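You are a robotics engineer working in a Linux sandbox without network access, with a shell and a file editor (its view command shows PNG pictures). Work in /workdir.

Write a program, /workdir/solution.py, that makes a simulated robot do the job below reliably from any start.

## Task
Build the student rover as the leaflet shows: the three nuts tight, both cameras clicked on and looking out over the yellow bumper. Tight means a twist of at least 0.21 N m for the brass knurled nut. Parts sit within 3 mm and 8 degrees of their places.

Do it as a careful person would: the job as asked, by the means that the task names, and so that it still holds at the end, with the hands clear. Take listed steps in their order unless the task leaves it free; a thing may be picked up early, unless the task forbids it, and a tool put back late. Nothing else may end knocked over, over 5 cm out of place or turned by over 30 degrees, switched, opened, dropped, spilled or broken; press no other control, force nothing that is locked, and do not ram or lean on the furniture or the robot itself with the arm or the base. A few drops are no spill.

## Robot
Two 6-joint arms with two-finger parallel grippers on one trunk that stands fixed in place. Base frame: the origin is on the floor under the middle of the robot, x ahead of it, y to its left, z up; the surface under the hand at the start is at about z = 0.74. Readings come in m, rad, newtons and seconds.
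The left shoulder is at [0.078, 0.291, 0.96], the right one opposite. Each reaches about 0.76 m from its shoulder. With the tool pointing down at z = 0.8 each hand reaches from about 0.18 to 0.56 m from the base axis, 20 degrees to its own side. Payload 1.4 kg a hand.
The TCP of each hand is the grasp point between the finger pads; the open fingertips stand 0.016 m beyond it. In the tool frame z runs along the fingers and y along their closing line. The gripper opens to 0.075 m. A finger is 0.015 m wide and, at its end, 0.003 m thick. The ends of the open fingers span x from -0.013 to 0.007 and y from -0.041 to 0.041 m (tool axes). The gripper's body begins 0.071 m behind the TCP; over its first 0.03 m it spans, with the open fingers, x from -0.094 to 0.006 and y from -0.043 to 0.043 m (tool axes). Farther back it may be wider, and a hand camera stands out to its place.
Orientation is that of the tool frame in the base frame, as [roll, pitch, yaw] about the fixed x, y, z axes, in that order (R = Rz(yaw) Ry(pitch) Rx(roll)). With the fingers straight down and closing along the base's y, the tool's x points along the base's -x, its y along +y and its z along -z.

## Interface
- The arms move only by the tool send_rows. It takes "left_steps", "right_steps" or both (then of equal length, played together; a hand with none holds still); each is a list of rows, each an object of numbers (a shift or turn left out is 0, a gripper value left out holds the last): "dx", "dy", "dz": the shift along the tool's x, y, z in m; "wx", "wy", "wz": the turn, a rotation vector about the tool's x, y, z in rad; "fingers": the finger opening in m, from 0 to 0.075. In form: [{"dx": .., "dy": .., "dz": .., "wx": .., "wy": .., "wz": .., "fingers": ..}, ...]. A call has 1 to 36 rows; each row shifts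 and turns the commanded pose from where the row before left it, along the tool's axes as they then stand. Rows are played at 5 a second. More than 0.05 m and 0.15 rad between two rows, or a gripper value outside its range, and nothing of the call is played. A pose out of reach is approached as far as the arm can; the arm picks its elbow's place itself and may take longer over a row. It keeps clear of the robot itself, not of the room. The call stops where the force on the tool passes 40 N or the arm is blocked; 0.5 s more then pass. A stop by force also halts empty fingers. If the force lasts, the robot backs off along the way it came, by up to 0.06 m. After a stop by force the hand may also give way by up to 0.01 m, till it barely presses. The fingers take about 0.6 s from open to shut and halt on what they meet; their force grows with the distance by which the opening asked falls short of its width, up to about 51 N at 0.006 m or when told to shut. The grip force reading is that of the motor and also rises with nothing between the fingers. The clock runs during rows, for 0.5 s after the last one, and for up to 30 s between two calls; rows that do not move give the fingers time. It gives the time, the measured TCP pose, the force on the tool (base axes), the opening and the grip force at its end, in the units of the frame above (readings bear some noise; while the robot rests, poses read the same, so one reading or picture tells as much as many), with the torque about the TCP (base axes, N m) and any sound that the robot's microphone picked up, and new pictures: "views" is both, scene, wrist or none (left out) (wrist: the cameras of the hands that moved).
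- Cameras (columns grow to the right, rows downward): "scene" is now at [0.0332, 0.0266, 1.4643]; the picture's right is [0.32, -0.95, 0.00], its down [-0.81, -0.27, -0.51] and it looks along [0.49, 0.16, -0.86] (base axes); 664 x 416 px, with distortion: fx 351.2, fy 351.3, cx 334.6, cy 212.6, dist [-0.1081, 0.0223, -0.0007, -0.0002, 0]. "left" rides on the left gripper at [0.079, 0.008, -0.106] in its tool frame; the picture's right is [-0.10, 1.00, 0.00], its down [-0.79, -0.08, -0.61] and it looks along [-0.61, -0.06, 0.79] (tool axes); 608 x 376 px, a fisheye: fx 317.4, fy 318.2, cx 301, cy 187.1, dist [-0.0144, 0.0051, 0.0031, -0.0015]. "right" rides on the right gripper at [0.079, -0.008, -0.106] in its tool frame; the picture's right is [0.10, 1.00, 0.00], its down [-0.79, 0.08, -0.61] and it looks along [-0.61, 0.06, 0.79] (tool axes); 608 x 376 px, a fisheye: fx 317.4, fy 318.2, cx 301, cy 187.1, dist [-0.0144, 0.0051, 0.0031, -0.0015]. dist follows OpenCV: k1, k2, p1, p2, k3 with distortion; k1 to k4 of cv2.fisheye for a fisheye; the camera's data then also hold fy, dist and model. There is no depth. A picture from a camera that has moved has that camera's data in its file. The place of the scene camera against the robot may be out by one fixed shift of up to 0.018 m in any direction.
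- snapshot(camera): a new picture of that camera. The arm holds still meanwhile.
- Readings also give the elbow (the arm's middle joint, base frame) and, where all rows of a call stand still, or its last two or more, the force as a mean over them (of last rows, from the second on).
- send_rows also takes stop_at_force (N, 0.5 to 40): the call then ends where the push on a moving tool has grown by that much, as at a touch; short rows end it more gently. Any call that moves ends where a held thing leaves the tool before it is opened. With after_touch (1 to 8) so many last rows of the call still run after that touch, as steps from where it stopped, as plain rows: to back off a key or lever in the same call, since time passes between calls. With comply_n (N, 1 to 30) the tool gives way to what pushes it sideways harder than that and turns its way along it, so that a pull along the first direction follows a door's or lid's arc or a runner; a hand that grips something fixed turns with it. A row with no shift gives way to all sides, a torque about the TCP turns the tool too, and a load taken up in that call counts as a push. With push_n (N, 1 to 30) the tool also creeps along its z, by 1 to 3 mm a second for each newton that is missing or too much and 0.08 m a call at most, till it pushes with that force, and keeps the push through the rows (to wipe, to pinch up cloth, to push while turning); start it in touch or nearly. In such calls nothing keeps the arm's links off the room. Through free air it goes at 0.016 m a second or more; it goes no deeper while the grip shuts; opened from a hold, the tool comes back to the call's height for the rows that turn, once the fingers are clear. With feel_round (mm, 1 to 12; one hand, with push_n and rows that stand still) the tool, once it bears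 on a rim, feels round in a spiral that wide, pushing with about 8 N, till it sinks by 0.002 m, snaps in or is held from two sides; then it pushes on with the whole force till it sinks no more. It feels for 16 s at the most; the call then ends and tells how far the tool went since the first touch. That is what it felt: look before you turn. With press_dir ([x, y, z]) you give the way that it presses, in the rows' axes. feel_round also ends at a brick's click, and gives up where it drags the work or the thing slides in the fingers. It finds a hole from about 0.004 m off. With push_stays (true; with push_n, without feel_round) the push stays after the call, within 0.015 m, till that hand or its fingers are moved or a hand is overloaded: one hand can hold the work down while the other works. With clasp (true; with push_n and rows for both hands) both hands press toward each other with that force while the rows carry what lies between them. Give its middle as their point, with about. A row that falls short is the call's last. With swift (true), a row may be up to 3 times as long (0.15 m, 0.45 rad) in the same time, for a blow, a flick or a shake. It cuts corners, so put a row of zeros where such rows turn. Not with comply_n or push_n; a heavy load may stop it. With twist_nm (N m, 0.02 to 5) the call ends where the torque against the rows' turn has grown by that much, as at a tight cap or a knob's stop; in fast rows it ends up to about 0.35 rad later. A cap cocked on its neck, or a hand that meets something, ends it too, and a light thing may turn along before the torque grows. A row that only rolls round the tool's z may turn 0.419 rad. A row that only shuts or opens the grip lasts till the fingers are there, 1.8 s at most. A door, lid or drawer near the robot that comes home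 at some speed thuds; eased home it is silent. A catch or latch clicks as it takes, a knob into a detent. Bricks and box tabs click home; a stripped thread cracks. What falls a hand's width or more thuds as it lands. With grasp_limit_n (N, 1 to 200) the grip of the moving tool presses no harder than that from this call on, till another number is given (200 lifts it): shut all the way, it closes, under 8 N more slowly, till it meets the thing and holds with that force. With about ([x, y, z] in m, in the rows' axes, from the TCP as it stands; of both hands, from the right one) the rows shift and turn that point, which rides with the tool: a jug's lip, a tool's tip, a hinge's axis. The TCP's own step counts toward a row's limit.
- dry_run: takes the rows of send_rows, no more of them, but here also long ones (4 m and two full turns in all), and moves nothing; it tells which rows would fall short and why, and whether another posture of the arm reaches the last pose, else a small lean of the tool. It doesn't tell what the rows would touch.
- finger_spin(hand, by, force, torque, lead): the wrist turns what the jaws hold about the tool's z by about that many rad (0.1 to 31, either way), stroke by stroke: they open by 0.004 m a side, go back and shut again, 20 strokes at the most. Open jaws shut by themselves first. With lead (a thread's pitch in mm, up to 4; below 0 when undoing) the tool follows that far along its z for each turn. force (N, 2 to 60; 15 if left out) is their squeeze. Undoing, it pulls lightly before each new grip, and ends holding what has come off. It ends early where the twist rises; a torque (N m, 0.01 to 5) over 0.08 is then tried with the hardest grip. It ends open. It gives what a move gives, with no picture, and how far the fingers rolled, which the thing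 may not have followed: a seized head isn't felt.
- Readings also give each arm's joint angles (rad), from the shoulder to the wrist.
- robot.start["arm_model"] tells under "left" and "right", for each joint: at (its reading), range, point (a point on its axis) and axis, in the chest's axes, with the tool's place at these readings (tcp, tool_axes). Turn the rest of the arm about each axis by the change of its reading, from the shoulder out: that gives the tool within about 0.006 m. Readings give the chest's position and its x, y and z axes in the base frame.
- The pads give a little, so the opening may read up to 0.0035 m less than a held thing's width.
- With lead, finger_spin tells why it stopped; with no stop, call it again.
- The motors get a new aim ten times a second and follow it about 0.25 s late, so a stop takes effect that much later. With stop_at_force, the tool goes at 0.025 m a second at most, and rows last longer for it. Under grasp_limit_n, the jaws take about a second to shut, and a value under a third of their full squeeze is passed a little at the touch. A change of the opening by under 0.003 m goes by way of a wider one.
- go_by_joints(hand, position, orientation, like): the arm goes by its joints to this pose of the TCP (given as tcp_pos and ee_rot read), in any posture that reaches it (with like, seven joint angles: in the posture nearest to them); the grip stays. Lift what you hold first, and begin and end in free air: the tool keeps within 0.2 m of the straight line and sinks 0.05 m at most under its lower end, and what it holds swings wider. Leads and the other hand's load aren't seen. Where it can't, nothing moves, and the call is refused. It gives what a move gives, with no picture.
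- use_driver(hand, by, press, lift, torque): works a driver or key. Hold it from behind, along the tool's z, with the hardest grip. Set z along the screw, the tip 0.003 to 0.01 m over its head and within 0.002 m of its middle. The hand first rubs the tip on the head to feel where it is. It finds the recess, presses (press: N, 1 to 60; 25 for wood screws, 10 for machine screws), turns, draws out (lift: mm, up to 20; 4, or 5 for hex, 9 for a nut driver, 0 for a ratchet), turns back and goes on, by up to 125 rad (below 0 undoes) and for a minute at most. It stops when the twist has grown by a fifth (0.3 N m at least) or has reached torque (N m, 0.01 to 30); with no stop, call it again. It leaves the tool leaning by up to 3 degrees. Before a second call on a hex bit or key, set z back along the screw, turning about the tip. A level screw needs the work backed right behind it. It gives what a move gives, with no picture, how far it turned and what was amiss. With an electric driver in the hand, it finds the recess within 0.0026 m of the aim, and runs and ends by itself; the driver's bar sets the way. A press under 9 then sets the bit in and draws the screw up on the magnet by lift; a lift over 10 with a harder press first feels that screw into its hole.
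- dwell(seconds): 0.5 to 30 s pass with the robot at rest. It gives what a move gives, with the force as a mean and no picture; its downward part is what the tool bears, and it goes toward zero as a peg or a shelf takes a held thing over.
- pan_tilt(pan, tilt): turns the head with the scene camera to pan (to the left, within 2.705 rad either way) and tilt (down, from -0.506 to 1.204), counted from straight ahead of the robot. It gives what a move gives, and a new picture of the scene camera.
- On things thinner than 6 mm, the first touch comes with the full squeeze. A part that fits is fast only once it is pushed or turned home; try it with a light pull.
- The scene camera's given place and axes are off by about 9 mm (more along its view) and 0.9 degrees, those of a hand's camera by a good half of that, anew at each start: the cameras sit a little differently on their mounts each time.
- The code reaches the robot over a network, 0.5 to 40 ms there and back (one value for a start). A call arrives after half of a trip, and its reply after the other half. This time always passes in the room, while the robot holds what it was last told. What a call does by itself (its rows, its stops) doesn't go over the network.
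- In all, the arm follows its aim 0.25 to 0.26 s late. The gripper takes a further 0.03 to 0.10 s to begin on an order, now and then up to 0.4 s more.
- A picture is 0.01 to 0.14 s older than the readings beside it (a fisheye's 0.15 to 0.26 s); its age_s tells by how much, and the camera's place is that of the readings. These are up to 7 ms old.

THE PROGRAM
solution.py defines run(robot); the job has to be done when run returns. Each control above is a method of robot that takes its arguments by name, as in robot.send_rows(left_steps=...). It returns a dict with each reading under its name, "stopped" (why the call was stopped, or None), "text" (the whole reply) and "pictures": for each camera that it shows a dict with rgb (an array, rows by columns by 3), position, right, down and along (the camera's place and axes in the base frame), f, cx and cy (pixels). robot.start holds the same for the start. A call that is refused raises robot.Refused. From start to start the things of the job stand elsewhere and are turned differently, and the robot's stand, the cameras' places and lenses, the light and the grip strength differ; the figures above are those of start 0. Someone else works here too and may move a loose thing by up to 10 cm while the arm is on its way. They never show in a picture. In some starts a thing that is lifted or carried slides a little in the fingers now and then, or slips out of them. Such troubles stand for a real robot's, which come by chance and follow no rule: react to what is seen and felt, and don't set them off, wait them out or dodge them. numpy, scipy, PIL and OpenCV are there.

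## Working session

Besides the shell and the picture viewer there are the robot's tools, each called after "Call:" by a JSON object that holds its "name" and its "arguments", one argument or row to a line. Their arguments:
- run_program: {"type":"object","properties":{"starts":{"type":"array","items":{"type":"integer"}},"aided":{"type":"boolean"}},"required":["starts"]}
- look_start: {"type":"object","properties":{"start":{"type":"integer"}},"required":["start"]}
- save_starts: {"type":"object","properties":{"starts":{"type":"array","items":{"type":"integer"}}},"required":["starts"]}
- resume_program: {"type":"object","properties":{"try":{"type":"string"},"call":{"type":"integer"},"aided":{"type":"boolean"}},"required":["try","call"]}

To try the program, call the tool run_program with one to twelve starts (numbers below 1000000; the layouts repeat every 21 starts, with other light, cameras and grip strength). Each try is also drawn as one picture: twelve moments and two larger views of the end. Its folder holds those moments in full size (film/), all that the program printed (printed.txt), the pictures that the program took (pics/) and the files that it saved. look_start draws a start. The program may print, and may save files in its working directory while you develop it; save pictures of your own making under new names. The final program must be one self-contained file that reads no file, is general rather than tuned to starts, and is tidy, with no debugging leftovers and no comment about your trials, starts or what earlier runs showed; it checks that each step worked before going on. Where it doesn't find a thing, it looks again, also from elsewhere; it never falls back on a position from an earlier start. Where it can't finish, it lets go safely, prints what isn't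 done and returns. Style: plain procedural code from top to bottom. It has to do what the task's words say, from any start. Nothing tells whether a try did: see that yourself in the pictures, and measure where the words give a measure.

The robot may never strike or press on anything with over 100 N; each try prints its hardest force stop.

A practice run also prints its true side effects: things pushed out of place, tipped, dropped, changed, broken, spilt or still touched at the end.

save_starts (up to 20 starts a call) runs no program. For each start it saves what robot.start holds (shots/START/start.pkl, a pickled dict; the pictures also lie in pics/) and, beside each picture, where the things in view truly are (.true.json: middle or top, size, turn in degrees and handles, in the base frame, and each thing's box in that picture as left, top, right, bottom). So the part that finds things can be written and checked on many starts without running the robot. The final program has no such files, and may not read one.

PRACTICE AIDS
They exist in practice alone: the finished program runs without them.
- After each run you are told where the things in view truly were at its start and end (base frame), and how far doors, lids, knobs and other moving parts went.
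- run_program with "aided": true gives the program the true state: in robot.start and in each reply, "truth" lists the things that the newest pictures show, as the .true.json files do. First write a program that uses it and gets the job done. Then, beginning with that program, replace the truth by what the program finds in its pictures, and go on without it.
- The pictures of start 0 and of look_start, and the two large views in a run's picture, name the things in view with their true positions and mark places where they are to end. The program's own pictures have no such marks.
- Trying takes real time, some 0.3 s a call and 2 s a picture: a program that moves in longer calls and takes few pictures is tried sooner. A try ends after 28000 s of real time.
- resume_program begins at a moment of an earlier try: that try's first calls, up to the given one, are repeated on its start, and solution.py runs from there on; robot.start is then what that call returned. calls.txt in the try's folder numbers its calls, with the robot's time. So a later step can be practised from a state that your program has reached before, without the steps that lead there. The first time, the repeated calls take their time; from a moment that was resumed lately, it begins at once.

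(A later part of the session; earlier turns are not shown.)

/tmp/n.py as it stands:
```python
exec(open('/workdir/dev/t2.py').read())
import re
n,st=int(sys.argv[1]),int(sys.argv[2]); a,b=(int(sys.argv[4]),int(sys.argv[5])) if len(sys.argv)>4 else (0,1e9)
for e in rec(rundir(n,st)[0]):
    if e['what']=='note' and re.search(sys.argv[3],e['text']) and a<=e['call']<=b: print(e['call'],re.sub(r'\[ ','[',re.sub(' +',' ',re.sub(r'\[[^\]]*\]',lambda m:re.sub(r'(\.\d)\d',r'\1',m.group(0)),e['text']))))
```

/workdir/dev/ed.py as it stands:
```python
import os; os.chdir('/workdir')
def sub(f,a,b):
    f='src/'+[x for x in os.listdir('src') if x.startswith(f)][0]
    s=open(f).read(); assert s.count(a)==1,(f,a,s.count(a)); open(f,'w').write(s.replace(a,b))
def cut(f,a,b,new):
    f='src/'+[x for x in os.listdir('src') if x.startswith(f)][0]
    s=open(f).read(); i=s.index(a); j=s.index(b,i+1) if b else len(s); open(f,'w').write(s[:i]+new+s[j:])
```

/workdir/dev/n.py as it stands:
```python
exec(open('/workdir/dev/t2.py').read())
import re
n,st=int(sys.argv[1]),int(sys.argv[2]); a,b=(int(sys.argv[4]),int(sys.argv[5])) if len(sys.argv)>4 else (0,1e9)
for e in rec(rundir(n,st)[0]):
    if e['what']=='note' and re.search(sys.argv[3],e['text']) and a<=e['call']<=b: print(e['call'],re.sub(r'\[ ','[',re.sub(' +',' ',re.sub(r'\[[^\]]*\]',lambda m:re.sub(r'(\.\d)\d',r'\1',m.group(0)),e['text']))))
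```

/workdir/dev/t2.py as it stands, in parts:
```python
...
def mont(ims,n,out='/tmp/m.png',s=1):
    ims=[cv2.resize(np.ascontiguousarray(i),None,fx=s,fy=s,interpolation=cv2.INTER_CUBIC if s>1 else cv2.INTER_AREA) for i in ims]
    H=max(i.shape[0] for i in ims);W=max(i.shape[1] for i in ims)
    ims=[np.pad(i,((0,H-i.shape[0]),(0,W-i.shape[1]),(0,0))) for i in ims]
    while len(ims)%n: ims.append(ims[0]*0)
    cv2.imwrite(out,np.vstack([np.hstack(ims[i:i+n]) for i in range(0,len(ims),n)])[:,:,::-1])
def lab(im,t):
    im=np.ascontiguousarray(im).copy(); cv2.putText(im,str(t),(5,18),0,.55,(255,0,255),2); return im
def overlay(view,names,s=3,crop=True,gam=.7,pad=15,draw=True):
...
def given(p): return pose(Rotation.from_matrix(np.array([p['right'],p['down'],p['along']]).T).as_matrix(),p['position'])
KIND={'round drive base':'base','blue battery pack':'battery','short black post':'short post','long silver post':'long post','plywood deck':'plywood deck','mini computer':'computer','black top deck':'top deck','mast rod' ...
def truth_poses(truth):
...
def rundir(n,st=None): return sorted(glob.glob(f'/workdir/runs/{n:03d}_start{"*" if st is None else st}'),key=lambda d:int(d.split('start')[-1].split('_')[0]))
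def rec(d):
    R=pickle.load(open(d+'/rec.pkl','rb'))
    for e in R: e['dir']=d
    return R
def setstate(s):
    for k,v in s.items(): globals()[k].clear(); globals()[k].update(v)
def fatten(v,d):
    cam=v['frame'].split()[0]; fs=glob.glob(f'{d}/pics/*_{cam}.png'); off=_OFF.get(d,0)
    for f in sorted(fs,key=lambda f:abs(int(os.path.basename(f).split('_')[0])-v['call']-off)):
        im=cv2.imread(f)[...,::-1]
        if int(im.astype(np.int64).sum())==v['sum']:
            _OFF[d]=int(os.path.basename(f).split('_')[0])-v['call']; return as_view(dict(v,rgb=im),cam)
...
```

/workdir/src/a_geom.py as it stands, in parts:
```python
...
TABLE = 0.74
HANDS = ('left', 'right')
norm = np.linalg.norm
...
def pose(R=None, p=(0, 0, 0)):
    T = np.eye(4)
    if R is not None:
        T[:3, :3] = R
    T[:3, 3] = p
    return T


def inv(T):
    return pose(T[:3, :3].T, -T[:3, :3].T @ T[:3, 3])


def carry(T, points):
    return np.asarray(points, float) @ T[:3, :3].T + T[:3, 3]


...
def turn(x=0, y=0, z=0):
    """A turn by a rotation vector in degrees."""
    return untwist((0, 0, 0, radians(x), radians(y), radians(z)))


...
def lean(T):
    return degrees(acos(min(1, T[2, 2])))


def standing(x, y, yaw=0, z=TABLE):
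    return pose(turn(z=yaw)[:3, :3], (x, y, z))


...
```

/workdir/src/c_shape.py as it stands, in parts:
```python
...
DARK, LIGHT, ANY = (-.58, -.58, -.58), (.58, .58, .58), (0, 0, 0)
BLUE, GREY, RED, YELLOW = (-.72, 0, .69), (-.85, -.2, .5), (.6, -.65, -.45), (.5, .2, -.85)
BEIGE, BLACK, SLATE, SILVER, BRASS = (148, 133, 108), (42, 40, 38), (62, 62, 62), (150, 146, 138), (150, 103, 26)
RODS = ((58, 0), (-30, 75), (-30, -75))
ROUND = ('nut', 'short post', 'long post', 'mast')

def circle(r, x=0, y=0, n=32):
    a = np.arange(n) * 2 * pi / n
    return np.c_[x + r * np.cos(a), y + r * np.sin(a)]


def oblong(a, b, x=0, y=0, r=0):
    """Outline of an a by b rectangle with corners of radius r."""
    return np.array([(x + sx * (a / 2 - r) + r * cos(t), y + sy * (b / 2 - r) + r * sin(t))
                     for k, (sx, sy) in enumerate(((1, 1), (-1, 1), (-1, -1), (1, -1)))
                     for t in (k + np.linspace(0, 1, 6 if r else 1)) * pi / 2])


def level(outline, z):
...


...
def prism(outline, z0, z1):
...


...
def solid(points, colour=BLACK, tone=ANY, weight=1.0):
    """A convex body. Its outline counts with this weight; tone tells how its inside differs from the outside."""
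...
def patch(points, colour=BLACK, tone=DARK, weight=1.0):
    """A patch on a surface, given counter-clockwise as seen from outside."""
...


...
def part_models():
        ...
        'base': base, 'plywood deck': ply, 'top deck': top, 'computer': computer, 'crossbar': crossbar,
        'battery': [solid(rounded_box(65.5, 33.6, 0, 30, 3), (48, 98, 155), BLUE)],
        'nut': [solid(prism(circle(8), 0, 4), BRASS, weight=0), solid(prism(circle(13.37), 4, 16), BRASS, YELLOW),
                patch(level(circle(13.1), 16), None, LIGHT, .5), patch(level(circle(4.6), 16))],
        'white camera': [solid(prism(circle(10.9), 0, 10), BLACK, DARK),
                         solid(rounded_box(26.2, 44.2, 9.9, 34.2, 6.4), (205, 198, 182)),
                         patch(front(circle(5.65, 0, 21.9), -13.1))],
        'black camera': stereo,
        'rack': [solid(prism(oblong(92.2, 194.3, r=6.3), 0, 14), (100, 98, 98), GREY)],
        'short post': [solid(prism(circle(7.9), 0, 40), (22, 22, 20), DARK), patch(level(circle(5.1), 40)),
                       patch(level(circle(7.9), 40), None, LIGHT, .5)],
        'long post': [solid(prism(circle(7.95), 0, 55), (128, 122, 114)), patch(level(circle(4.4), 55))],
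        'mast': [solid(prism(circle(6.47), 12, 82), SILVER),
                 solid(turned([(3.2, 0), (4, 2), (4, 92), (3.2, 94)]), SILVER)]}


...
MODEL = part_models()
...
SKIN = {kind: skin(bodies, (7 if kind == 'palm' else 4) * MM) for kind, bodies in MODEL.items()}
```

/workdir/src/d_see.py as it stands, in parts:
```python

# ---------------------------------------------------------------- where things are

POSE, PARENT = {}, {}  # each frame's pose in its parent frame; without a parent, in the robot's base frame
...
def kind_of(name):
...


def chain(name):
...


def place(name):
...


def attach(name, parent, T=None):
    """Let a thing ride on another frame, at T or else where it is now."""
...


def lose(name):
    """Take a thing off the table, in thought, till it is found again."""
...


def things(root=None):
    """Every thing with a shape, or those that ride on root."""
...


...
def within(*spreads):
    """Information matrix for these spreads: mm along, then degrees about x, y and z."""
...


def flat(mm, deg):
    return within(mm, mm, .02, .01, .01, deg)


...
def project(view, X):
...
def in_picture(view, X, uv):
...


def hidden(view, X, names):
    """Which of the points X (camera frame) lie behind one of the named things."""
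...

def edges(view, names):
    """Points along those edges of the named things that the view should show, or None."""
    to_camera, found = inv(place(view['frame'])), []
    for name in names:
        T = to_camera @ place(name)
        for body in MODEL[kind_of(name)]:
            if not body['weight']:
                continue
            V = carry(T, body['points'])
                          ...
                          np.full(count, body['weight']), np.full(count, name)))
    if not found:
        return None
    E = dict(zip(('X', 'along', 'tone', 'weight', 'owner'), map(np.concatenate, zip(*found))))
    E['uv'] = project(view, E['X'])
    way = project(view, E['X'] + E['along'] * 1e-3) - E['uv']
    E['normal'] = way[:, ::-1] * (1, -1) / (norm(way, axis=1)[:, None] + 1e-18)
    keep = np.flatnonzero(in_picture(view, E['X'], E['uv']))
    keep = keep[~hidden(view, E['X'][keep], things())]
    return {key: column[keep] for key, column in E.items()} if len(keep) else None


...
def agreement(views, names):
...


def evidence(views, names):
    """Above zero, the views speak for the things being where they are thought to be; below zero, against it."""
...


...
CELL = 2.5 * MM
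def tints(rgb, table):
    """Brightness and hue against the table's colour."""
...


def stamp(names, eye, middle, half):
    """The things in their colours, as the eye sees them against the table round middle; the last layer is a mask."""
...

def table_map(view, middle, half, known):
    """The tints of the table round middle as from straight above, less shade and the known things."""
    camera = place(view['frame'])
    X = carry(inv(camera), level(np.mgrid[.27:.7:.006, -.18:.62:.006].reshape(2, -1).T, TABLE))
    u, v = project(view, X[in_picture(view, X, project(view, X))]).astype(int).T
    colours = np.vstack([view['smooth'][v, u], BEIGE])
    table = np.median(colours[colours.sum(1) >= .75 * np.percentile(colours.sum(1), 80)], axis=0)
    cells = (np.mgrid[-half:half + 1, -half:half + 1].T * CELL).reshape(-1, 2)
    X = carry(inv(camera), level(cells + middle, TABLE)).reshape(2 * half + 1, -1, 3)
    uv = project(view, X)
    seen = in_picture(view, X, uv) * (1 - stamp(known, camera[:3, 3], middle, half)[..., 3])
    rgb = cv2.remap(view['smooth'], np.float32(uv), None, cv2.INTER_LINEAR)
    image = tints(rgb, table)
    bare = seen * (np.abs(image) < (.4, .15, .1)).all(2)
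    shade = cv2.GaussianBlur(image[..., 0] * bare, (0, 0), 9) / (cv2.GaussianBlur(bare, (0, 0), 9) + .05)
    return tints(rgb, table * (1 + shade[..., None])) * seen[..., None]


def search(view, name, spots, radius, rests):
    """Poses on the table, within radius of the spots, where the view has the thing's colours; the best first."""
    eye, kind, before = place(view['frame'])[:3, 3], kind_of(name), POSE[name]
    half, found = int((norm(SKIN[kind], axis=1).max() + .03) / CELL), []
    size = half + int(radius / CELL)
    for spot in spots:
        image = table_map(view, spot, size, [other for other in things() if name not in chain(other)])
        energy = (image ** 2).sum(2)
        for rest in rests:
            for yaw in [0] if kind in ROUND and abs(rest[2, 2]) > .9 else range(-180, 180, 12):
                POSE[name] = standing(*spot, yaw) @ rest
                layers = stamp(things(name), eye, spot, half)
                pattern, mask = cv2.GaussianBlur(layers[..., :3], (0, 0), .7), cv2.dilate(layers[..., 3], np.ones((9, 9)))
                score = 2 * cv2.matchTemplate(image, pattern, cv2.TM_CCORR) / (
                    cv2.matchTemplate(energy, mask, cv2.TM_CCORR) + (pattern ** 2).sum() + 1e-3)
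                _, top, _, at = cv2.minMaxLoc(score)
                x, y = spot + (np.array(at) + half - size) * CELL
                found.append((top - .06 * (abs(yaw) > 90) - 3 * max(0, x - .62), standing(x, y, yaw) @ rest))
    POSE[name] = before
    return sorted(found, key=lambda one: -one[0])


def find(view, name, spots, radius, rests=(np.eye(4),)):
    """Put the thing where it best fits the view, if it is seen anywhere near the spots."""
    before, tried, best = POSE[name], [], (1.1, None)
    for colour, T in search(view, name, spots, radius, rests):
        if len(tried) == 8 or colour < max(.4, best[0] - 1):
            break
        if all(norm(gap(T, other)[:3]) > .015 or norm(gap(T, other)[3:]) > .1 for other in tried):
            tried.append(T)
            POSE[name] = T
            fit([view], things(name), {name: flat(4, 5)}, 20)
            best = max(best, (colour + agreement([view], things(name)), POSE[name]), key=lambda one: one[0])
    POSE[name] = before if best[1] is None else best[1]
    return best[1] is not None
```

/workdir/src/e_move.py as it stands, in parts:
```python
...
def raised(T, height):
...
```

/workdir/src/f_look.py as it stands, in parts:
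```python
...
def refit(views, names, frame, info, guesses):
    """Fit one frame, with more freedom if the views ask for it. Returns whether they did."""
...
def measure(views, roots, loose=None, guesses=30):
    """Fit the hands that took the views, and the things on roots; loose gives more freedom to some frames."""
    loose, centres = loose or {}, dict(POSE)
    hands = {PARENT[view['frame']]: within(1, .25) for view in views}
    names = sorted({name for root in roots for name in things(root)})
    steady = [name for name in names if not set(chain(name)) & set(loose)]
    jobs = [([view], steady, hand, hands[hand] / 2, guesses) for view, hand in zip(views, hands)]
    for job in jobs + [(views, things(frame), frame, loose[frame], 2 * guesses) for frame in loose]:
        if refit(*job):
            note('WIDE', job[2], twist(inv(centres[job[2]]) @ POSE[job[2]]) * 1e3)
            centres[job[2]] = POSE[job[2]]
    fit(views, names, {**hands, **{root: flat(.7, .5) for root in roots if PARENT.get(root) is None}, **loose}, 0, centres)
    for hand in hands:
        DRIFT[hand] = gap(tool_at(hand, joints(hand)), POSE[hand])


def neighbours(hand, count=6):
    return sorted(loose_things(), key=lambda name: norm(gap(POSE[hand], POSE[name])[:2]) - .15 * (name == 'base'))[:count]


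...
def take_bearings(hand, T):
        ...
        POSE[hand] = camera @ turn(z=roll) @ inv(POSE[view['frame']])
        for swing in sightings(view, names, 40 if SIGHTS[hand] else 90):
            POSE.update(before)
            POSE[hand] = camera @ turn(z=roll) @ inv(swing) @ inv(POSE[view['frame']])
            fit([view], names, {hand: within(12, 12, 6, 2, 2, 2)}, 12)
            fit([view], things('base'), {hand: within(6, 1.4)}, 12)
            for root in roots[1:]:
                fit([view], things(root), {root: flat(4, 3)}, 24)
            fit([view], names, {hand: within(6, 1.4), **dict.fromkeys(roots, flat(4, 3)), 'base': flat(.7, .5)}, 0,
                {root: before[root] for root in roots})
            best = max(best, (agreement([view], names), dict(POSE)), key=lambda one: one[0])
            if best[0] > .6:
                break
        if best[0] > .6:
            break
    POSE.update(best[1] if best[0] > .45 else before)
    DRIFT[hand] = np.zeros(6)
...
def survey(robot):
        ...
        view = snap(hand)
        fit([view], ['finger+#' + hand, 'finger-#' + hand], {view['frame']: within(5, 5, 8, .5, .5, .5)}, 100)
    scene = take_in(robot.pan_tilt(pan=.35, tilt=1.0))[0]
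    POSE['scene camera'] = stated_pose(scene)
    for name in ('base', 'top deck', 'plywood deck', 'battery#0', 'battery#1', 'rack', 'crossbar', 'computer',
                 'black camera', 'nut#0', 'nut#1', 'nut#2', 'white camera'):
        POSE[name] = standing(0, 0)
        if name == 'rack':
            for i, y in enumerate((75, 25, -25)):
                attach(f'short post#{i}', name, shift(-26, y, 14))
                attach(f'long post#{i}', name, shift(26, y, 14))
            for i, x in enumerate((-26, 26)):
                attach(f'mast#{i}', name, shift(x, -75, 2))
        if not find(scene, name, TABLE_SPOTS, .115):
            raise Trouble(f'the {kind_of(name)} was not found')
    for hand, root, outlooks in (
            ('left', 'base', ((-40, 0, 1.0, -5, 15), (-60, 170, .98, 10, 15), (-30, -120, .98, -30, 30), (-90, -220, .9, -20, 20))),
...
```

View /tmp/m.png

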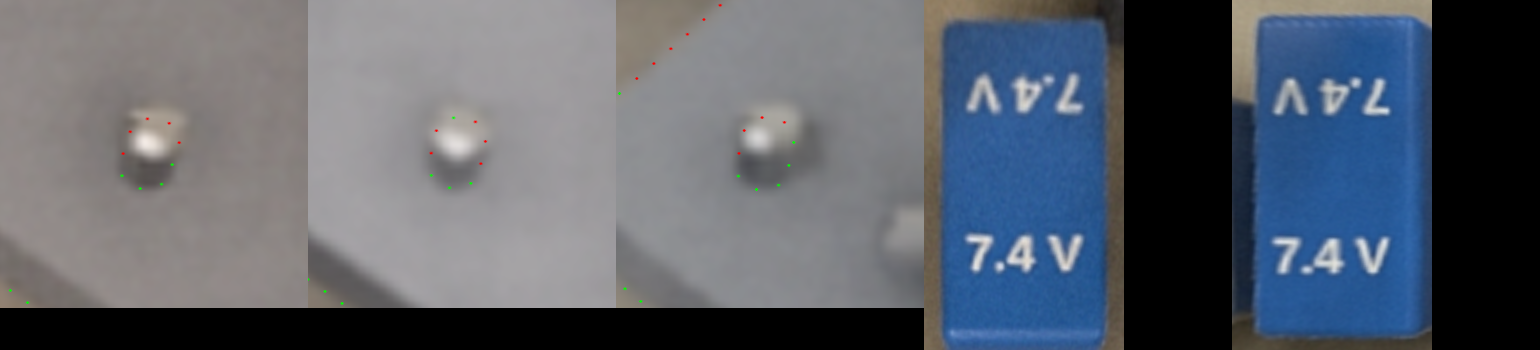

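```bash
cd /workdir && python3 - <<'E'
exec(open('dev/ed.py').read())
sub('c',"0, 14), (100, 98, 98), GREY)],","""0, 14), (100, 98, 98), GREY)] + [
            solid(prism(circle(3.6, x, y, 8), 14, 28), None, weight=0) for x in (-26, 26) for y in PEGS],""")
sub('c',"ROUND = (","PEGS = (75, 25, -25)\nROUND = (")
sub('f',"enumerate((75, 25, -25))","enumerate(PEGS)")
sub('d',"def edges(view, names):","def edges(view, names, covers=None):")
sub('d',"""    keep = keep[~hidden(view, E['X'][keep], things())]
""","""    if 'explained' in view:
        keep = keep[view['explained'][tuple(E['uv'][keep, ::-1].round().astype(int).T)] == 0]
    keep = keep[~hidden(view, E['X'][keep], covers or things())]
""")
cut('d','def flat(','# ------','''def upright(name, info):
    \"\"\"Information given in the base's axes, turned into those of a thing.\"\"\"
    R = block_diag(*[place(name)[:3, :3]] * 2)
    return R.T @ info @ R


def flat(name, mm, deg):
    \"\"\"Freedom for a thing to slide and turn on what it lies on.\"\"\"
    return {name: upright(name, within(mm, mm, .02, .01, .01, deg))}


''')
import re
for f in os.listdir('src'):
    s=open('src/'+f).read()
    s=re.sub(r"\{(\w+): flat\(([^)]*)\)\}",r"flat(\1, \2)",s)
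    s=s.replace("{root: flat(.7, .5) for root in roots if","{root: flat(root, .7, .5)[root] for root in roots if")
    s=s.replace("**dict.fromkeys(roots, flat(4, 3)), 'base': flat(.7, .5)}","**{root: flat(root, 4, 3)[root] for root in roots}, **flat('base', .7, .5)}")
    open('src/'+f,'w').write(s)
sub('d',"def search(view, name, spots, radius, rests):","def search(view, name, spots, radius):")
cut('d',"        for rest in rests:","    POSE[name] = before\n    return sorted",'''        for yaw in [0] if kind in ROUND else range(-180, 180, 12):
            POSE[name] = standing(*spot, yaw)
            layers = stamp(things(name), eye, spot, half)
            pattern, mask = cv2.GaussianBlur(layers[..., :3], (0, 0), .7), cv2.dilate(layers[..., 3], np.ones((9, 9)))
            score = 2 * cv2.matchTemplate(image, pattern, cv2.TM_CCORR) / (
                cv2.matchTemplate(energy, mask, cv2.TM_CCORR) + (pattern ** 2).sum() + 1e-3)
            _, top, _, at = cv2.minMaxLoc(score)
            x, y = spot + (np.array(at) + half - size) * CELL
            found.append((top - .06 * (abs(yaw) > 90) - 3 * max(0, x - .62), standing(x, y, yaw)))
''')
sub('d',"def find(view, name, spots, radius, rests=(np.eye(4),)):","def find(view, name, spots, radius):")
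sub('d',"search(view, name, spots, radius, rests):","search(view, name, spots, radius):")
open('src/d_see.py','a').write('''

# ---------------------------------------------------------------- searching for what has fallen

def middle_of(kind):
    return (SKIN[kind].min(0) + SKIN[kind].max(0)) / 2


def rests(kind):
    """The ways in which a thing can lie, as poses over the point under its middle."""
    count = 1 if kind in PLATES else 3 if kind == 'nut' else 2 if kind in ROUND else 6
    sides = [turn(), turn(y=90), turn(y=180), turn(y=-90), turn(x=90), turn(x=-90)][:count]
    return [pose(None, -np.append(carry(T, middle_of(kind))[:2], carry(T, SKIN[kind])[:, 2].min())) @ T for T in sides]


def on_surface(xy, but):
    """The points at these places on the table, or on the highest plate over it."""
    points = level(xy, TABLE)
    for name in set(PLATES) & set(POSE) - {but}:
        plate, T = MODEL[name][0], place(name)
        local = level(carry(inv(T), points)[:, :2], plate['middle'][2])
        over = (local @ plate['planes'][:, :3].T + plate['planes'][:, 3] < 0).all(1)
        points[over, 2] = points[over, 2].clip(carry(T, plate['points'])[:, 2].max())
    return points


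def unexplained_edges(view, known):
    """Note in the view where the known things' edges run; returns maps of the other edges, one per direction."""
    E, view['explained'] = edges(view, known), np.zeros(view['smooth'].shape[:2], np.uint8)
    for at in E['uv'].round().astype(int).tolist() if E else ():
        cv2.circle(view['explained'], at, 3, 1, -1)
    gx, gy = (cv2.Sobel(cv2.GaussianBlur(view['smooth'], (0, 0), .8), -1, dx, 1 - dx) / 4 for dx in (1, 0))
    maps = []
    for angle in np.arange(12) * pi / 12:
        s = ((gx * cos(angle) + gy * sin(angle)) ** 2 - 6 * (gx * sin(angle) - gy * cos(angle)) ** 2).sum(2).clip(0)
        s = np.float32(s / (s + (3 * view['grain']) ** 2 + 60)) * (1 - view['explained'])
        maps.append(cv2.GaussianBlur(cv2.dilate(s, np.ones((3, 3))), (0, 0), 1.5))
    return np.pad((maps - .7 * np.mean(maps, 0))[:, 1:-1, 1:-1], ((0, 0), (1, 1), (1, 1)))


def rummage(view, name, spot):
    """Poses near spot, lying on any side, in which a lost thing would account for edges in a hand's view."""
    kind, camera, found = kind_of(name), place(view['frame']), []
    maps = unexplained_edges(view, [other for other in things() if name not in chain(other)])
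    cells = np.mgrid[-.045:.045:.003, -.045:.045:.003].reshape(2, -1).T
    for tile in spot + np.mgrid[-.09:.1:.09, -.09:.1:.09].reshape(2, -1).T:
        points = on_surface(tile + cells, name)
        for side, rest in enumerate(rests(kind)):
            count = 1 if kind in ROUND and side != 1 else int(norm(carry(rest, SKIN[kind])[:, :2], axis=1).max() / .0008)
            for yaw in np.arange(count) * 360 / count:
                POSE[name] = pose(None, points.mean(0)) @ turn(z=yaw) @ rest
                E = edges(view, [name], [name])
                if E:
                    some = slice(0, None, 1 + len(E['X']) // 40)
                    u, v = project(view, E['X'][some] + (points - points.mean(0))[:, None] @ camera[:3, :3]).round().astype(int).T
                    way = np.round(np.arctan2(*E['normal'][some].T[::-1]) / pi * 12).astype(int) % 12
                    score = maps[way[:, None], v.clip(0, maps.shape[1] - 1), u.clip(0, maps.shape[2] - 1)].sum(0) / (len(way) + 3)
                    found.append((score.max(), side, pose(None, points[score.argmax()]) @ turn(z=yaw) @ rest))
    tried, fitted = [], []
    for _, side, T in sorted(found, key=lambda one: -one[0]):
        middle = carry(T, middle_of(kind))
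        if len(tried) < 30 and sum(side == other and norm(middle - at) < .015 for other, at in tried) < 3:
            tried.append((side, middle))
            POSE[name] = T
            refit([view], [name], name, upright(name, within(3, 3, .7, 1, 1, 4)), 12)
            fitted.append((evidence([view], [name]), POSE[name], _, agreement([view], [name])))
    lose(name)
    return sorted(fitted, key=lambda one: -one[0])
''')
sub('c',"ROUND = (","PLATES = ('base', 'rack', 'plywood deck', 'top deck')\nROUND = (")
E
cat > dev/rum.py <<'E'
exec(open('/workdir/dev/t2.py').read())
KIND.update({'stereo camera':'black camera','white mast camera':'white camera'})
ims=[]
for d in rundir(20)[int(sys.argv[1])::2]:
    R=rec(d)
    for i,e in enumerate(R):
        if e['what']!='dropview' or 'scene' in e['view']['frame'] or not any(k in e['name'] for k in sys.argv[2].split(',')): continue
        setstate(e['state']); v=fatten(e['view'],d); name=e['name']; kind=kind_of(name); t0=time.time()
        tr=[t for x in R[i-40:i+1] if x['what']=='truth' and x['call']>e['call']-9 for t in x['truth'] if KIND.get(t['name'])==kind]
        tr=[t for t in tr if all(norm(carry(place(n),middle_of(kind))-t['centre'])>.012 for n in things() if kind_of(n)==kind)]
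        F=rummage(v,name,e['lost'][name])
        err=lambda T:min([norm(carry(T,middle_of(kind))-t['centre'])*1e3 for t in tr]+[999])
        good=[f for f in F if err(f[1])<14]; bad=[f for f in F if err(f[1])>25]
        S=lambda L:'%.0f/%.2f/%.2f l%.0f'%(L[0][0],L[0][2],L[0][3],lean(L[0][1])) if L else '-'
        print(d[-1],name[:7],v['frame'][0],'OK ' if err(F[0][1])<14 else 'BAD',S(good),'|',S(bad),sorted({t['tilt'] for t in tr}),'%.0fs'%(time.time()-t0),flush=True)
        POSE[name]=F[0][1]; ims.append(lab(overlay(v,[name],1.5,carry(POSE[name],middle_of(kind)),pad=48),d[-1]+name[0]+v['frame'][0]))
mont(ims,10,f'/tmp/m{sys.argv[1]}.png')
E
(OMP_NUM_THREADS=1 python3 dev/rum.py 0 post,mast > /tmp/r0 2>&1 & OMP_NUM_THREADS=1 python3 dev/rum.py 1 post,mast > /tmp/r1 2>&1; wait); paste /tmp/r0 /tmp/r1
```

```text
0 mast#0 l OK  17/0.49/0.61 l90 | 8/0.39/0.49 l90 [90] 2s	1 long po l OK  17/0.50/0.71 l89 | 7/0.37/0.52 l90 [90] 2s
0 mast#0 r OK  17/0.44/0.59 l90 | 13/0.45/0.58 l90 [90] 2s	1 long po r OK  10/0.46/0.57 l90 | 9/0.35/0.60 l89 [90] 2s
0 short p l BAD 6/0.31/0.71 l90 | 7/0.45/0.54 l90 [90] 1s	1 short p l BAD - | 4/0.42/0.47 l90 [90] 2s
0 short p r BAD 7/0.29/0.58 l90 | 7/0.35/0.72 l90 [90] 1s	1 short p r OK  19/0.53/0.75 l90 | 5/0.29/0.50 l90 [90] 1s
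2 mast#0 l OK  7/0.33/0.53 l90 | 4/0.54/0.45 l90 [90] 2s	3 mast#0 l BAD - | 7/0.40/0.66 l90 [90] 2s
2 mast#0 r OK  17/0.48/0.61 l90 | 8/0.51/0.48 l90 [90] 2s	3 mast#0 r OK  14/0.44/0.61 l93 | 12/0.38/0.56 l97 [90] 3s
2 long po l BAD 8/0.35/0.56 l90 | 9/0.25/0.56 l90 [90] 2s	3 short p l BAD 13/0.45/0.64 l0 | 16/0.51/0.78 l89 [0] 2s
2 long po r BAD 6/0.31/0.51 l90 | 14/0.28/0.65 l90 [90] 2s	3 short p r OK  9/0.47/0.59 l0 | 6/0.44/0.58 l90 [0] 2s
4 long po l OK  13/0.38/0.73 l90 | 7/0.45/0.60 l0 [90] 2s	5 long po l BAD 4/0.21/0.48 l1 | 6/0.31/0.50 l90 [0] 2s
4 long po r OK  18/0.46/0.74 l90 | 6/0.24/0.51 l1 [90] 2s	5 long po r BAD - | 6/0.25/0.55 l90 [0] 2s
4 mast#0 l BAD 3/0.45/0.44 l90 | 7/0.39/0.57 l90 [107] 2s	5 short p l OK  12/0.37/0.74 l90 | 4/0.25/0.55 l90 [90] 1s
4 mast#0 r BAD -1/0.40/0.32 l90 | 15/0.33/0.63 l96 [107] 2s	5 short p r OK  13/0.41/0.83 l90 | 3/0.41/0.50 l90 [90] 1s
6 short p l OK  22/0.54/0.87 l90 | 12/0.40/0.68 l91 [90] 2s	7 mast#0 l OK  14/0.43/0.70 l90 | 10/0.30/0.54 l94 [90] 2s
6 short p r OK  20/0.55/0.82 l90 | 7/0.24/0.58 l91 [90] 1s	7 mast#0 r OK  15/0.40/0.63 l90 | 10/0.39/0.56 l91 [90] 2s
6 long po l BAD 13/0.47/0.61 l89 | 17/0.30/0.72 l91 [90] 2s	7 short p l OK  20/0.52/0.74 l90 | 6/0.33/0.66 l88 [90] 1s
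6 long po r BAD 12/0.21/0.72 l92 | 17/0.30/0.78 l92 [90] 2s	7 short p r OK  19/0.60/0.86 l90 | 8/0.25/0.65 l90 [90] 2s
8 long po l OK  12/0.30/0.81 l90 | 5/0.31/0.48 l90 [90] 2s	9 mast#0 l BAD 5/0.28/0.54 l90 | 7/0.30/0.48 l96 [103] 2s
8 long po r OK  14/0.40/0.79 l90 | 4/0.39/0.47 l90 [90] 2s	9 mast#0 r BAD - | 7/0.35/0.52 l87 [103] 2s
8 short p l OK  9/0.42/0.58 l0 | 8/0.54/0.57 l90 [180] 2s	9 long po l OK  13/0.37/0.64 l90 | 5/0.28/0.48 l90 [90] 2s
8 short p r BAD 6/0.44/0.49 l0 | 7/0.27/0.56 l90 [180] 1s	9 long po r OK  16/0.34/0.77 l90 | 5/0.30/0.53 l90 [90] 1s
```

```bash
cd /workdir && cat > dev/cat.py <<'E'
import cv2,numpy as np
a=[cv2.imread(f'/tmp/m{i}.png') for i in (0,1)]; W=max(x.shape[1] for x in a)
cv2.imwrite('/tmp/m.png',np.vstack([np.pad(x,((0,0),(0,W-x.shape[1]),(0,0))) for x in a]))
E
python3 dev/cat.py
```

```text
(no output)
```

View /tmp/m.png

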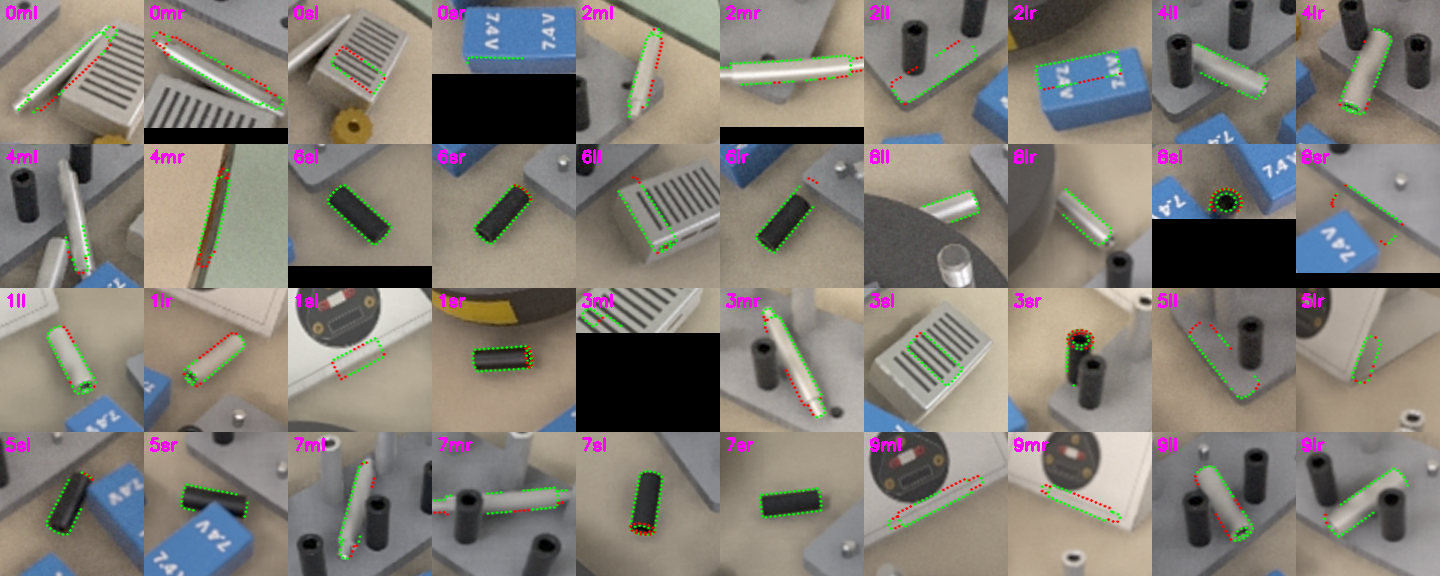

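```bash
cd /workdir && python3 - <<'E'
exec(open('dev/ed.py').read())
sub('c',"(100, 98, 98), GREY)] + [\n            solid(prism(circle(3.6, x, y, 8), 14, 28), None, weight=0) for x in (-26, 26) for y in PEGS],","XX")
cut('c',"        'rack': [solid","        'short post'","        'rack': rack,\n")
sub('c',"    return {\n        'base': base,","""    plate = oblong(92.2, 194.3, r=6.3)
    rack = [solid(prism(plate, 0, 14), (100, 98, 98), GREY), patch(level(plate, 14), None, ANY, .01)]
    rack += [solid(prism(circle(3.6, x, y, 8), 14, 28), None, weight=.01) for x in (-26, 26) for y in PEGS]
    return {
        'base': base,""")
cut('d',"def table_map(","    cells = (np.mgrid",'''def table_colour(view):
    X = carry(inv(place(view['frame'])), level(np.mgrid[.27:.7:.006, -.18:.62:.006].reshape(2, -1).T, TABLE))
    u, v = project(view, X[in_picture(view, X, project(view, X))]).astype(int).T
    colours = np.vstack([view['smooth'][v, u], BEIGE])
    return np.median(colours[colours.sum(1) >= .75 * np.percentile(colours.sum(1), 80)], axis=0)


def table_map(view, middle, half, known):
    """The tints of the table round middle as from straight above, less shade and the known things."""
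    camera, table = place(view['frame']), table_colour(view)
''')
cut('d',"def unexplained_edges",None,'''def keep_for_search(view, frame):
    """Fix a hand's view where it was taken, and blank out in it what the known things account for."""
    E, blank = edges(view, things()), np.zeros(view['smooth'].shape[:2], np.uint8)
    for name in np.unique(E['owner']) if E else ():
        outline = np.int32(E['uv'][E['owner'] == name].round())
        blank[outline[:, 1], outline[:, 0]] = 1
        if name not in PLATES:
            cv2.fillConvexPoly(blank, cv2.convexHull(outline), 1)
    attach(frame, None, place(view['frame']))
    return dict(view, frame=frame, explained=cv2.dilate(blank, np.ones((5, 5))), table=table_colour(view))


def edge_maps(view):
    """How strong the unexplained edges are near each pixel, for each of twelve directions."""
    gx, gy = (cv2.Sobel(cv2.GaussianBlur(view['smooth'], (0, 0), .8), -1, dx, 1 - dx) / 4 for dx in (1, 0))
    maps = []
    for angle in np.arange(12) * pi / 12:
        s = ((gx * cos(angle) + gy * sin(angle)) ** 2 - 6 * (gx * sin(angle) - gy * cos(angle)) ** 2).sum(2).clip(0)
        s = np.float32(s / (s + (3 * view['grain']) ** 2 + 60)) * (1 - view['explained'])
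        maps.append(cv2.GaussianBlur(cv2.dilate(s, np.ones((3, 3))), (0, 0), 1.5))
    return np.pad((maps - .7 * np.mean(maps, 0))[:, 1:-1, 1:-1], ((0, 0), (1, 1), (1, 1)))


def off_colour(view, name):
    """How far the picture's colour is from the thing's own, where the thing should show."""
    body = max((body for body in MODEL[kind_of(name)] if 'planes' in body), key=lambda body: np.ptp(body['points'], axis=0).prod())
    X = carry(inv(place(view['frame'])) @ place(name), body['points'][::1 + len(body['points']) // 40])
    X = X.mean(0) + (X - X.mean(0)) * np.resize((.2, .45, .7), len(X))[:, None]
    uv = project(view, X)
    u, v = uv[in_picture(view, X, uv) & ~hidden(view, X, set(things()) - {name})].astype(int).T
    miss = tints(view['smooth'][v, u], view['table']) - tints(body['colour'], BEIGE)
    return np.median(norm(miss * (.4 if body['colour'][0] > 120 else 1, 1, 1), axis=1)) if len(u) else 0


def rummage(view, name, spot):
    """Poses near spot, lying on any side, in which a lost thing would account for edges in the view."""
    kind, camera, maps, found = kind_of(name), place(view['frame']), edge_maps(view), []
    cells = np.mgrid[-.045:.045:.003, -.045:.045:.003].reshape(2, -1).T
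    for tile in spot + np.mgrid[-.135:.14:.09, -.135:.14:.09].reshape(2, -1).T:
        points = on_surface(tile + cells, name)
        shifts = (points - points.mean(0))[:, None] @ camera[:3, :3]
        for side, rest in enumerate(rests(kind)):
            count = 1 if kind in ROUND and side != 1 else int(norm(carry(rest, SKIN[kind])[:, :2], axis=1).max() / .0008)
            for yaw in np.arange(count) * 360 / count:
                POSE[name] = pose(None, points.mean(0)) @ turn(z=yaw) @ rest
                E = edges(view, [name], [name])
                if E:
                    some = slice(0, None, 1 + len(E['X']) // 40)
                    u, v = project(view, E['X'][some] + shifts).round().astype(int).T
                    way = np.round(np.arctan2(*E['normal'][some].T[::-1]) / pi * 12).astype(int) % 12
                    score = maps[way[:, None], v.clip(0, maps.shape[1] - 1), u.clip(0, maps.shape[2] - 1)].sum(0)
                    found.append((score.max() / (len(way) + 3), side, pose(None, points[score.argmax()]) @ turn(z=yaw) @ rest))
    chosen = []
    for _, side, POSE[name] in sorted(found, key=lambda one: -one[0])[:400]:
        middle = carry(POSE[name], middle_of(kind))
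        crowd = sum(side == other and norm(middle - at) < .015 for other, at, _ in chosen)
        if len(chosen) < 20 and crowd < 3 and off_colour(view, name) < .35:
            chosen.append((side, middle, POSE[name]))
    return [T for _, _, T in chosen]
''')
sub('f',"def neighbours(",'''def likeliest(views, name, guesses):
    """Fit each guess at a thing's pose to the views and keep the best; returns its evidence."""
    best = -np.inf, POSE[name]
    for POSE[name] in guesses:
        refit(views, [name], name, upright(name, within(3, 3, .7, 1.5, 1.5, 4)), 12)
        best = max(best, (evidence(views, [name]), POSE[name]), key=lambda one: one[0])
    POSE[name] = best[1]
    return best[0]


def recognise(views, name, spot):
    """Find a lost thing near spot in these views, whichever way up it lies; returns whether it is there."""
    if likeliest(views, name, [T for view in views for T in rummage(view, name, spot)]) < 0:
        return False
    middle = pose(None, middle_of(kind_of(name)))
    twins = [POSE[name] @ middle @ pose(R) @ inv(middle) for R in Rotation.create_group('O').as_matrix()]
    return likeliest(views, name, twins) > 8 and agreement(views, [name]) > .46


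def neighbours(''')
E
cat > dev/rum.py <<'E'
exec(open('/workdir/dev/t2.py').read())
KIND.update({'stereo camera':'black camera','white mast camera':'white camera'})
ims=[]
for d in rundir(20)[int(sys.argv[1])::2]:
    R=rec(d); got={}
    D=[(i,e) for i,e in enumerate(R) if e['what']=='dropview' and 'scene' not in e['view']['frame']]
    for name in dict.fromkeys(e['name'] for _,e in D):
        views=[]; kind=kind_of(name); t0=time.time()
        for i,e in [x for x in D if x[1]['name']==name]:
            setstate(e['state']); POSE.update(got); f='look %d'%len(views); views.append(keep_for_search(fatten(e['view'],d),f)); got[f]=POSE[f]
        for h in HANDS: POSE[h]=raised(POSE[h],1)
        tr=[t for x in R[i-60:i+1] if x['what']=='truth' and x['call']>e['call']-9 for t in x['truth'] if KIND.get(t['name'])==kind]
        tr=[t for t in tr if all(norm(carry(place(n),middle_of(kind))-t['centre'])>.012 for n in things() if kind_of(n)==kind)]
        ok=recognise(views,name,e['lost'][name])
        err,tilt=min([(norm(carry(POSE[name],middle_of(kind))-t['centre'])*1e3,t['tilt']) for t in tr]+[(999,0)])
        print(d[-1],name[:7],'ok ' if ok else 'NO ','%.0f/%.2f'%(evidence(views,[name]),agreement(views,[name])),'c%.2f'%max(off_colour(v,name) for v in views),'e%.0f l%.0f/%.0f'%(err,lean(POSE[name]),tilt),'%.0fs'%(time.time()-t0),flush=True)
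        v=views[-1]; ims.append(lab(overlay(v,[name],1.3,carry(POSE[name],middle_of(kind)),pad=48),d[-1]+name[0]))
        if ok: got[name]=POSE[name]
mont(ims,12,f'/tmp/m{sys.argv[1]}.png')
E
cat > dev/par.sh <<'E'
#!/bin/bash
cd /workdir; f=$1; shift; (OMP_NUM_THREADS=1 python3 $f 0 "$@" > /tmp/r0 2>&1 & OMP_NUM_THREADS=1 python3 $f 1 "$@" > /tmp/r1 2>&1; wait); paste /tmp/r0 /tmp/r1
E
chmod +x dev/par.sh; dev/par.sh dev/rum.py
```

```text
0 plywood ok  119/0.67 c0.29 e3 l0/0 10s	1 nut#1 ok  13/0.66 c0.33 e999 l1/0 3s
0 compute ok  161/0.76 c0.15 e3 l0/0 31s	1 battery ok  69/0.83 c0.13 e3 l180/0 14s
0 white c ok  50/0.82 c0.10 e999 l1/0 13s	1 black c ok  79/0.80 c0.04 e999 l1/0 22s
0 nut#1 ok  15/0.60 c0.31 e164 l1/0 4s	1 top dec ok  176/0.85 c0.04 e4 l0/0 10s
0 mast#0 ok  23/0.70 c0.42 e8 l92/90 7s	1 long po ok  29/0.68 c0.12 e3 l88/90 6s
0 short p ok  12/0.79 c0.18 e2 l90/90 5s	1 short p ok  19/0.76 c0.21 e2 l90/90 5s
2 plywood ok  128/0.68 c0.31 e2 l0/0 11s	3 compute ok  205/0.90 c0.26 e3 l1/0 30s
2 battery ok  69/0.85 c0.14 e2 l179/0 14s	3 nut#1 NO  -3/0.00 c1.11 e999 l90/0 2s
2 nut#0 ok  30/0.64 c0.36 e2 l1/0 5s	3 nut#0 ok  30/0.64 c0.28 e2 l2/0 4s
2 white c NO  -1/0.32 c0.32 e999 l90/0 11s	3 battery ok  39/0.71 c0.30 e4 l86/0 14s
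2 mast#0 ok  23/0.60 c0.20 e3 l90/90 7s	3 mast#0 ok  14/0.50 c0.15 e3 l91/90 8s
2 long po ok  20/0.63 c0.09 e7 l92/90 6s	3 short p ok  18/0.86 c0.07 e3 l179/0 6s
4 white c ok  53/0.86 c0.12 e999 l0/0 13s	5 white c ok  62/0.82 c0.12 e999 l91/0 13s
4 nut#0 ok  19/0.73 c0.28 e999 l179/0 4s	5 plywood ok  108/0.64 c0.31 e4 l1/0 11s
4 top dec ok  175/0.85 c0.04 e1 l0/0 10s	5 nut#1 ok  12/0.58 c0.42 e999 l180/0 4s
4 plywood ok  123/0.69 c0.30 e1 l0/0 10s	5 crossba ok  62/0.72 c0.27 e9 l17/164 20s
4 long po ok  27/0.74 c0.08 e2 l90/90 5s	5 long po ok  8/0.48 c0.13 e173 l90/0 5s
4 mast#0 ok  18/0.66 c0.16 e50 l89/107 7s	5 short p ok  26/0.82 c0.14 e2 l90/90 4s
6 nut#0 ok  29/0.64 c0.31 e999 l1/0 4s	7 black c ok  74/0.73 c0.07 e999 l1/0 20s
6 compute ok  180/0.82 c0.21 e3 l0/0 29s	7 nut#0 ok  30/0.64 c0.28 e3 l1/0 4s
6 white c ok  51/0.83 c0.14 e999 l1/0 12s	7 nut#1 ok  32/0.66 c0.34 e999 l1/0 4s
6 battery ok  63/0.81 c0.11 e2 l0/0 14s	7 white c ok  50/0.77 c0.14 e999 l2/0 11s
6 short p ok  43/0.84 c0.05 e2 l90/90 5s	7 mast#0 ok  20/0.59 c0.14 e8 l90/90 7s
6 long po ok  23/0.63 c0.15 e2 l88/90 6s	7 short p ok  39/0.81 c0.04 e6 l90/90 5s
8 crossba ok  51/0.82 c0.28 e9 l88/90 21s	9 white c ok  51/0.80 c0.13 e999 l0/0 12s
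8 black c ok  141/0.87 c0.04 e999 l91/0 22s	9 compute ok  172/0.78 c0.13 e4 l1/0 30s
8 nut#0 ok  21/0.68 c0.38 e999 l179/0 4s	9 nut#1 ok  26/0.61 c0.30 e999 l1/0 5s
8 compute ok  187/0.81 c0.14 e10 l1/0 29s	9 mast#0 ok  14/0.51 c0.14 e150 l82/103 8s
8 long po ok  28/0.80 c0.19 e6 l89/90 5s	9 long po ok  27/0.72 c0.08 e4 l89/90 5s
8 short p ok  11/0.58 c0.07 e6 l0/180 5s	
```

```bash
cd /workdir && python3 dev/cat.py
```

```text
(no output)
```

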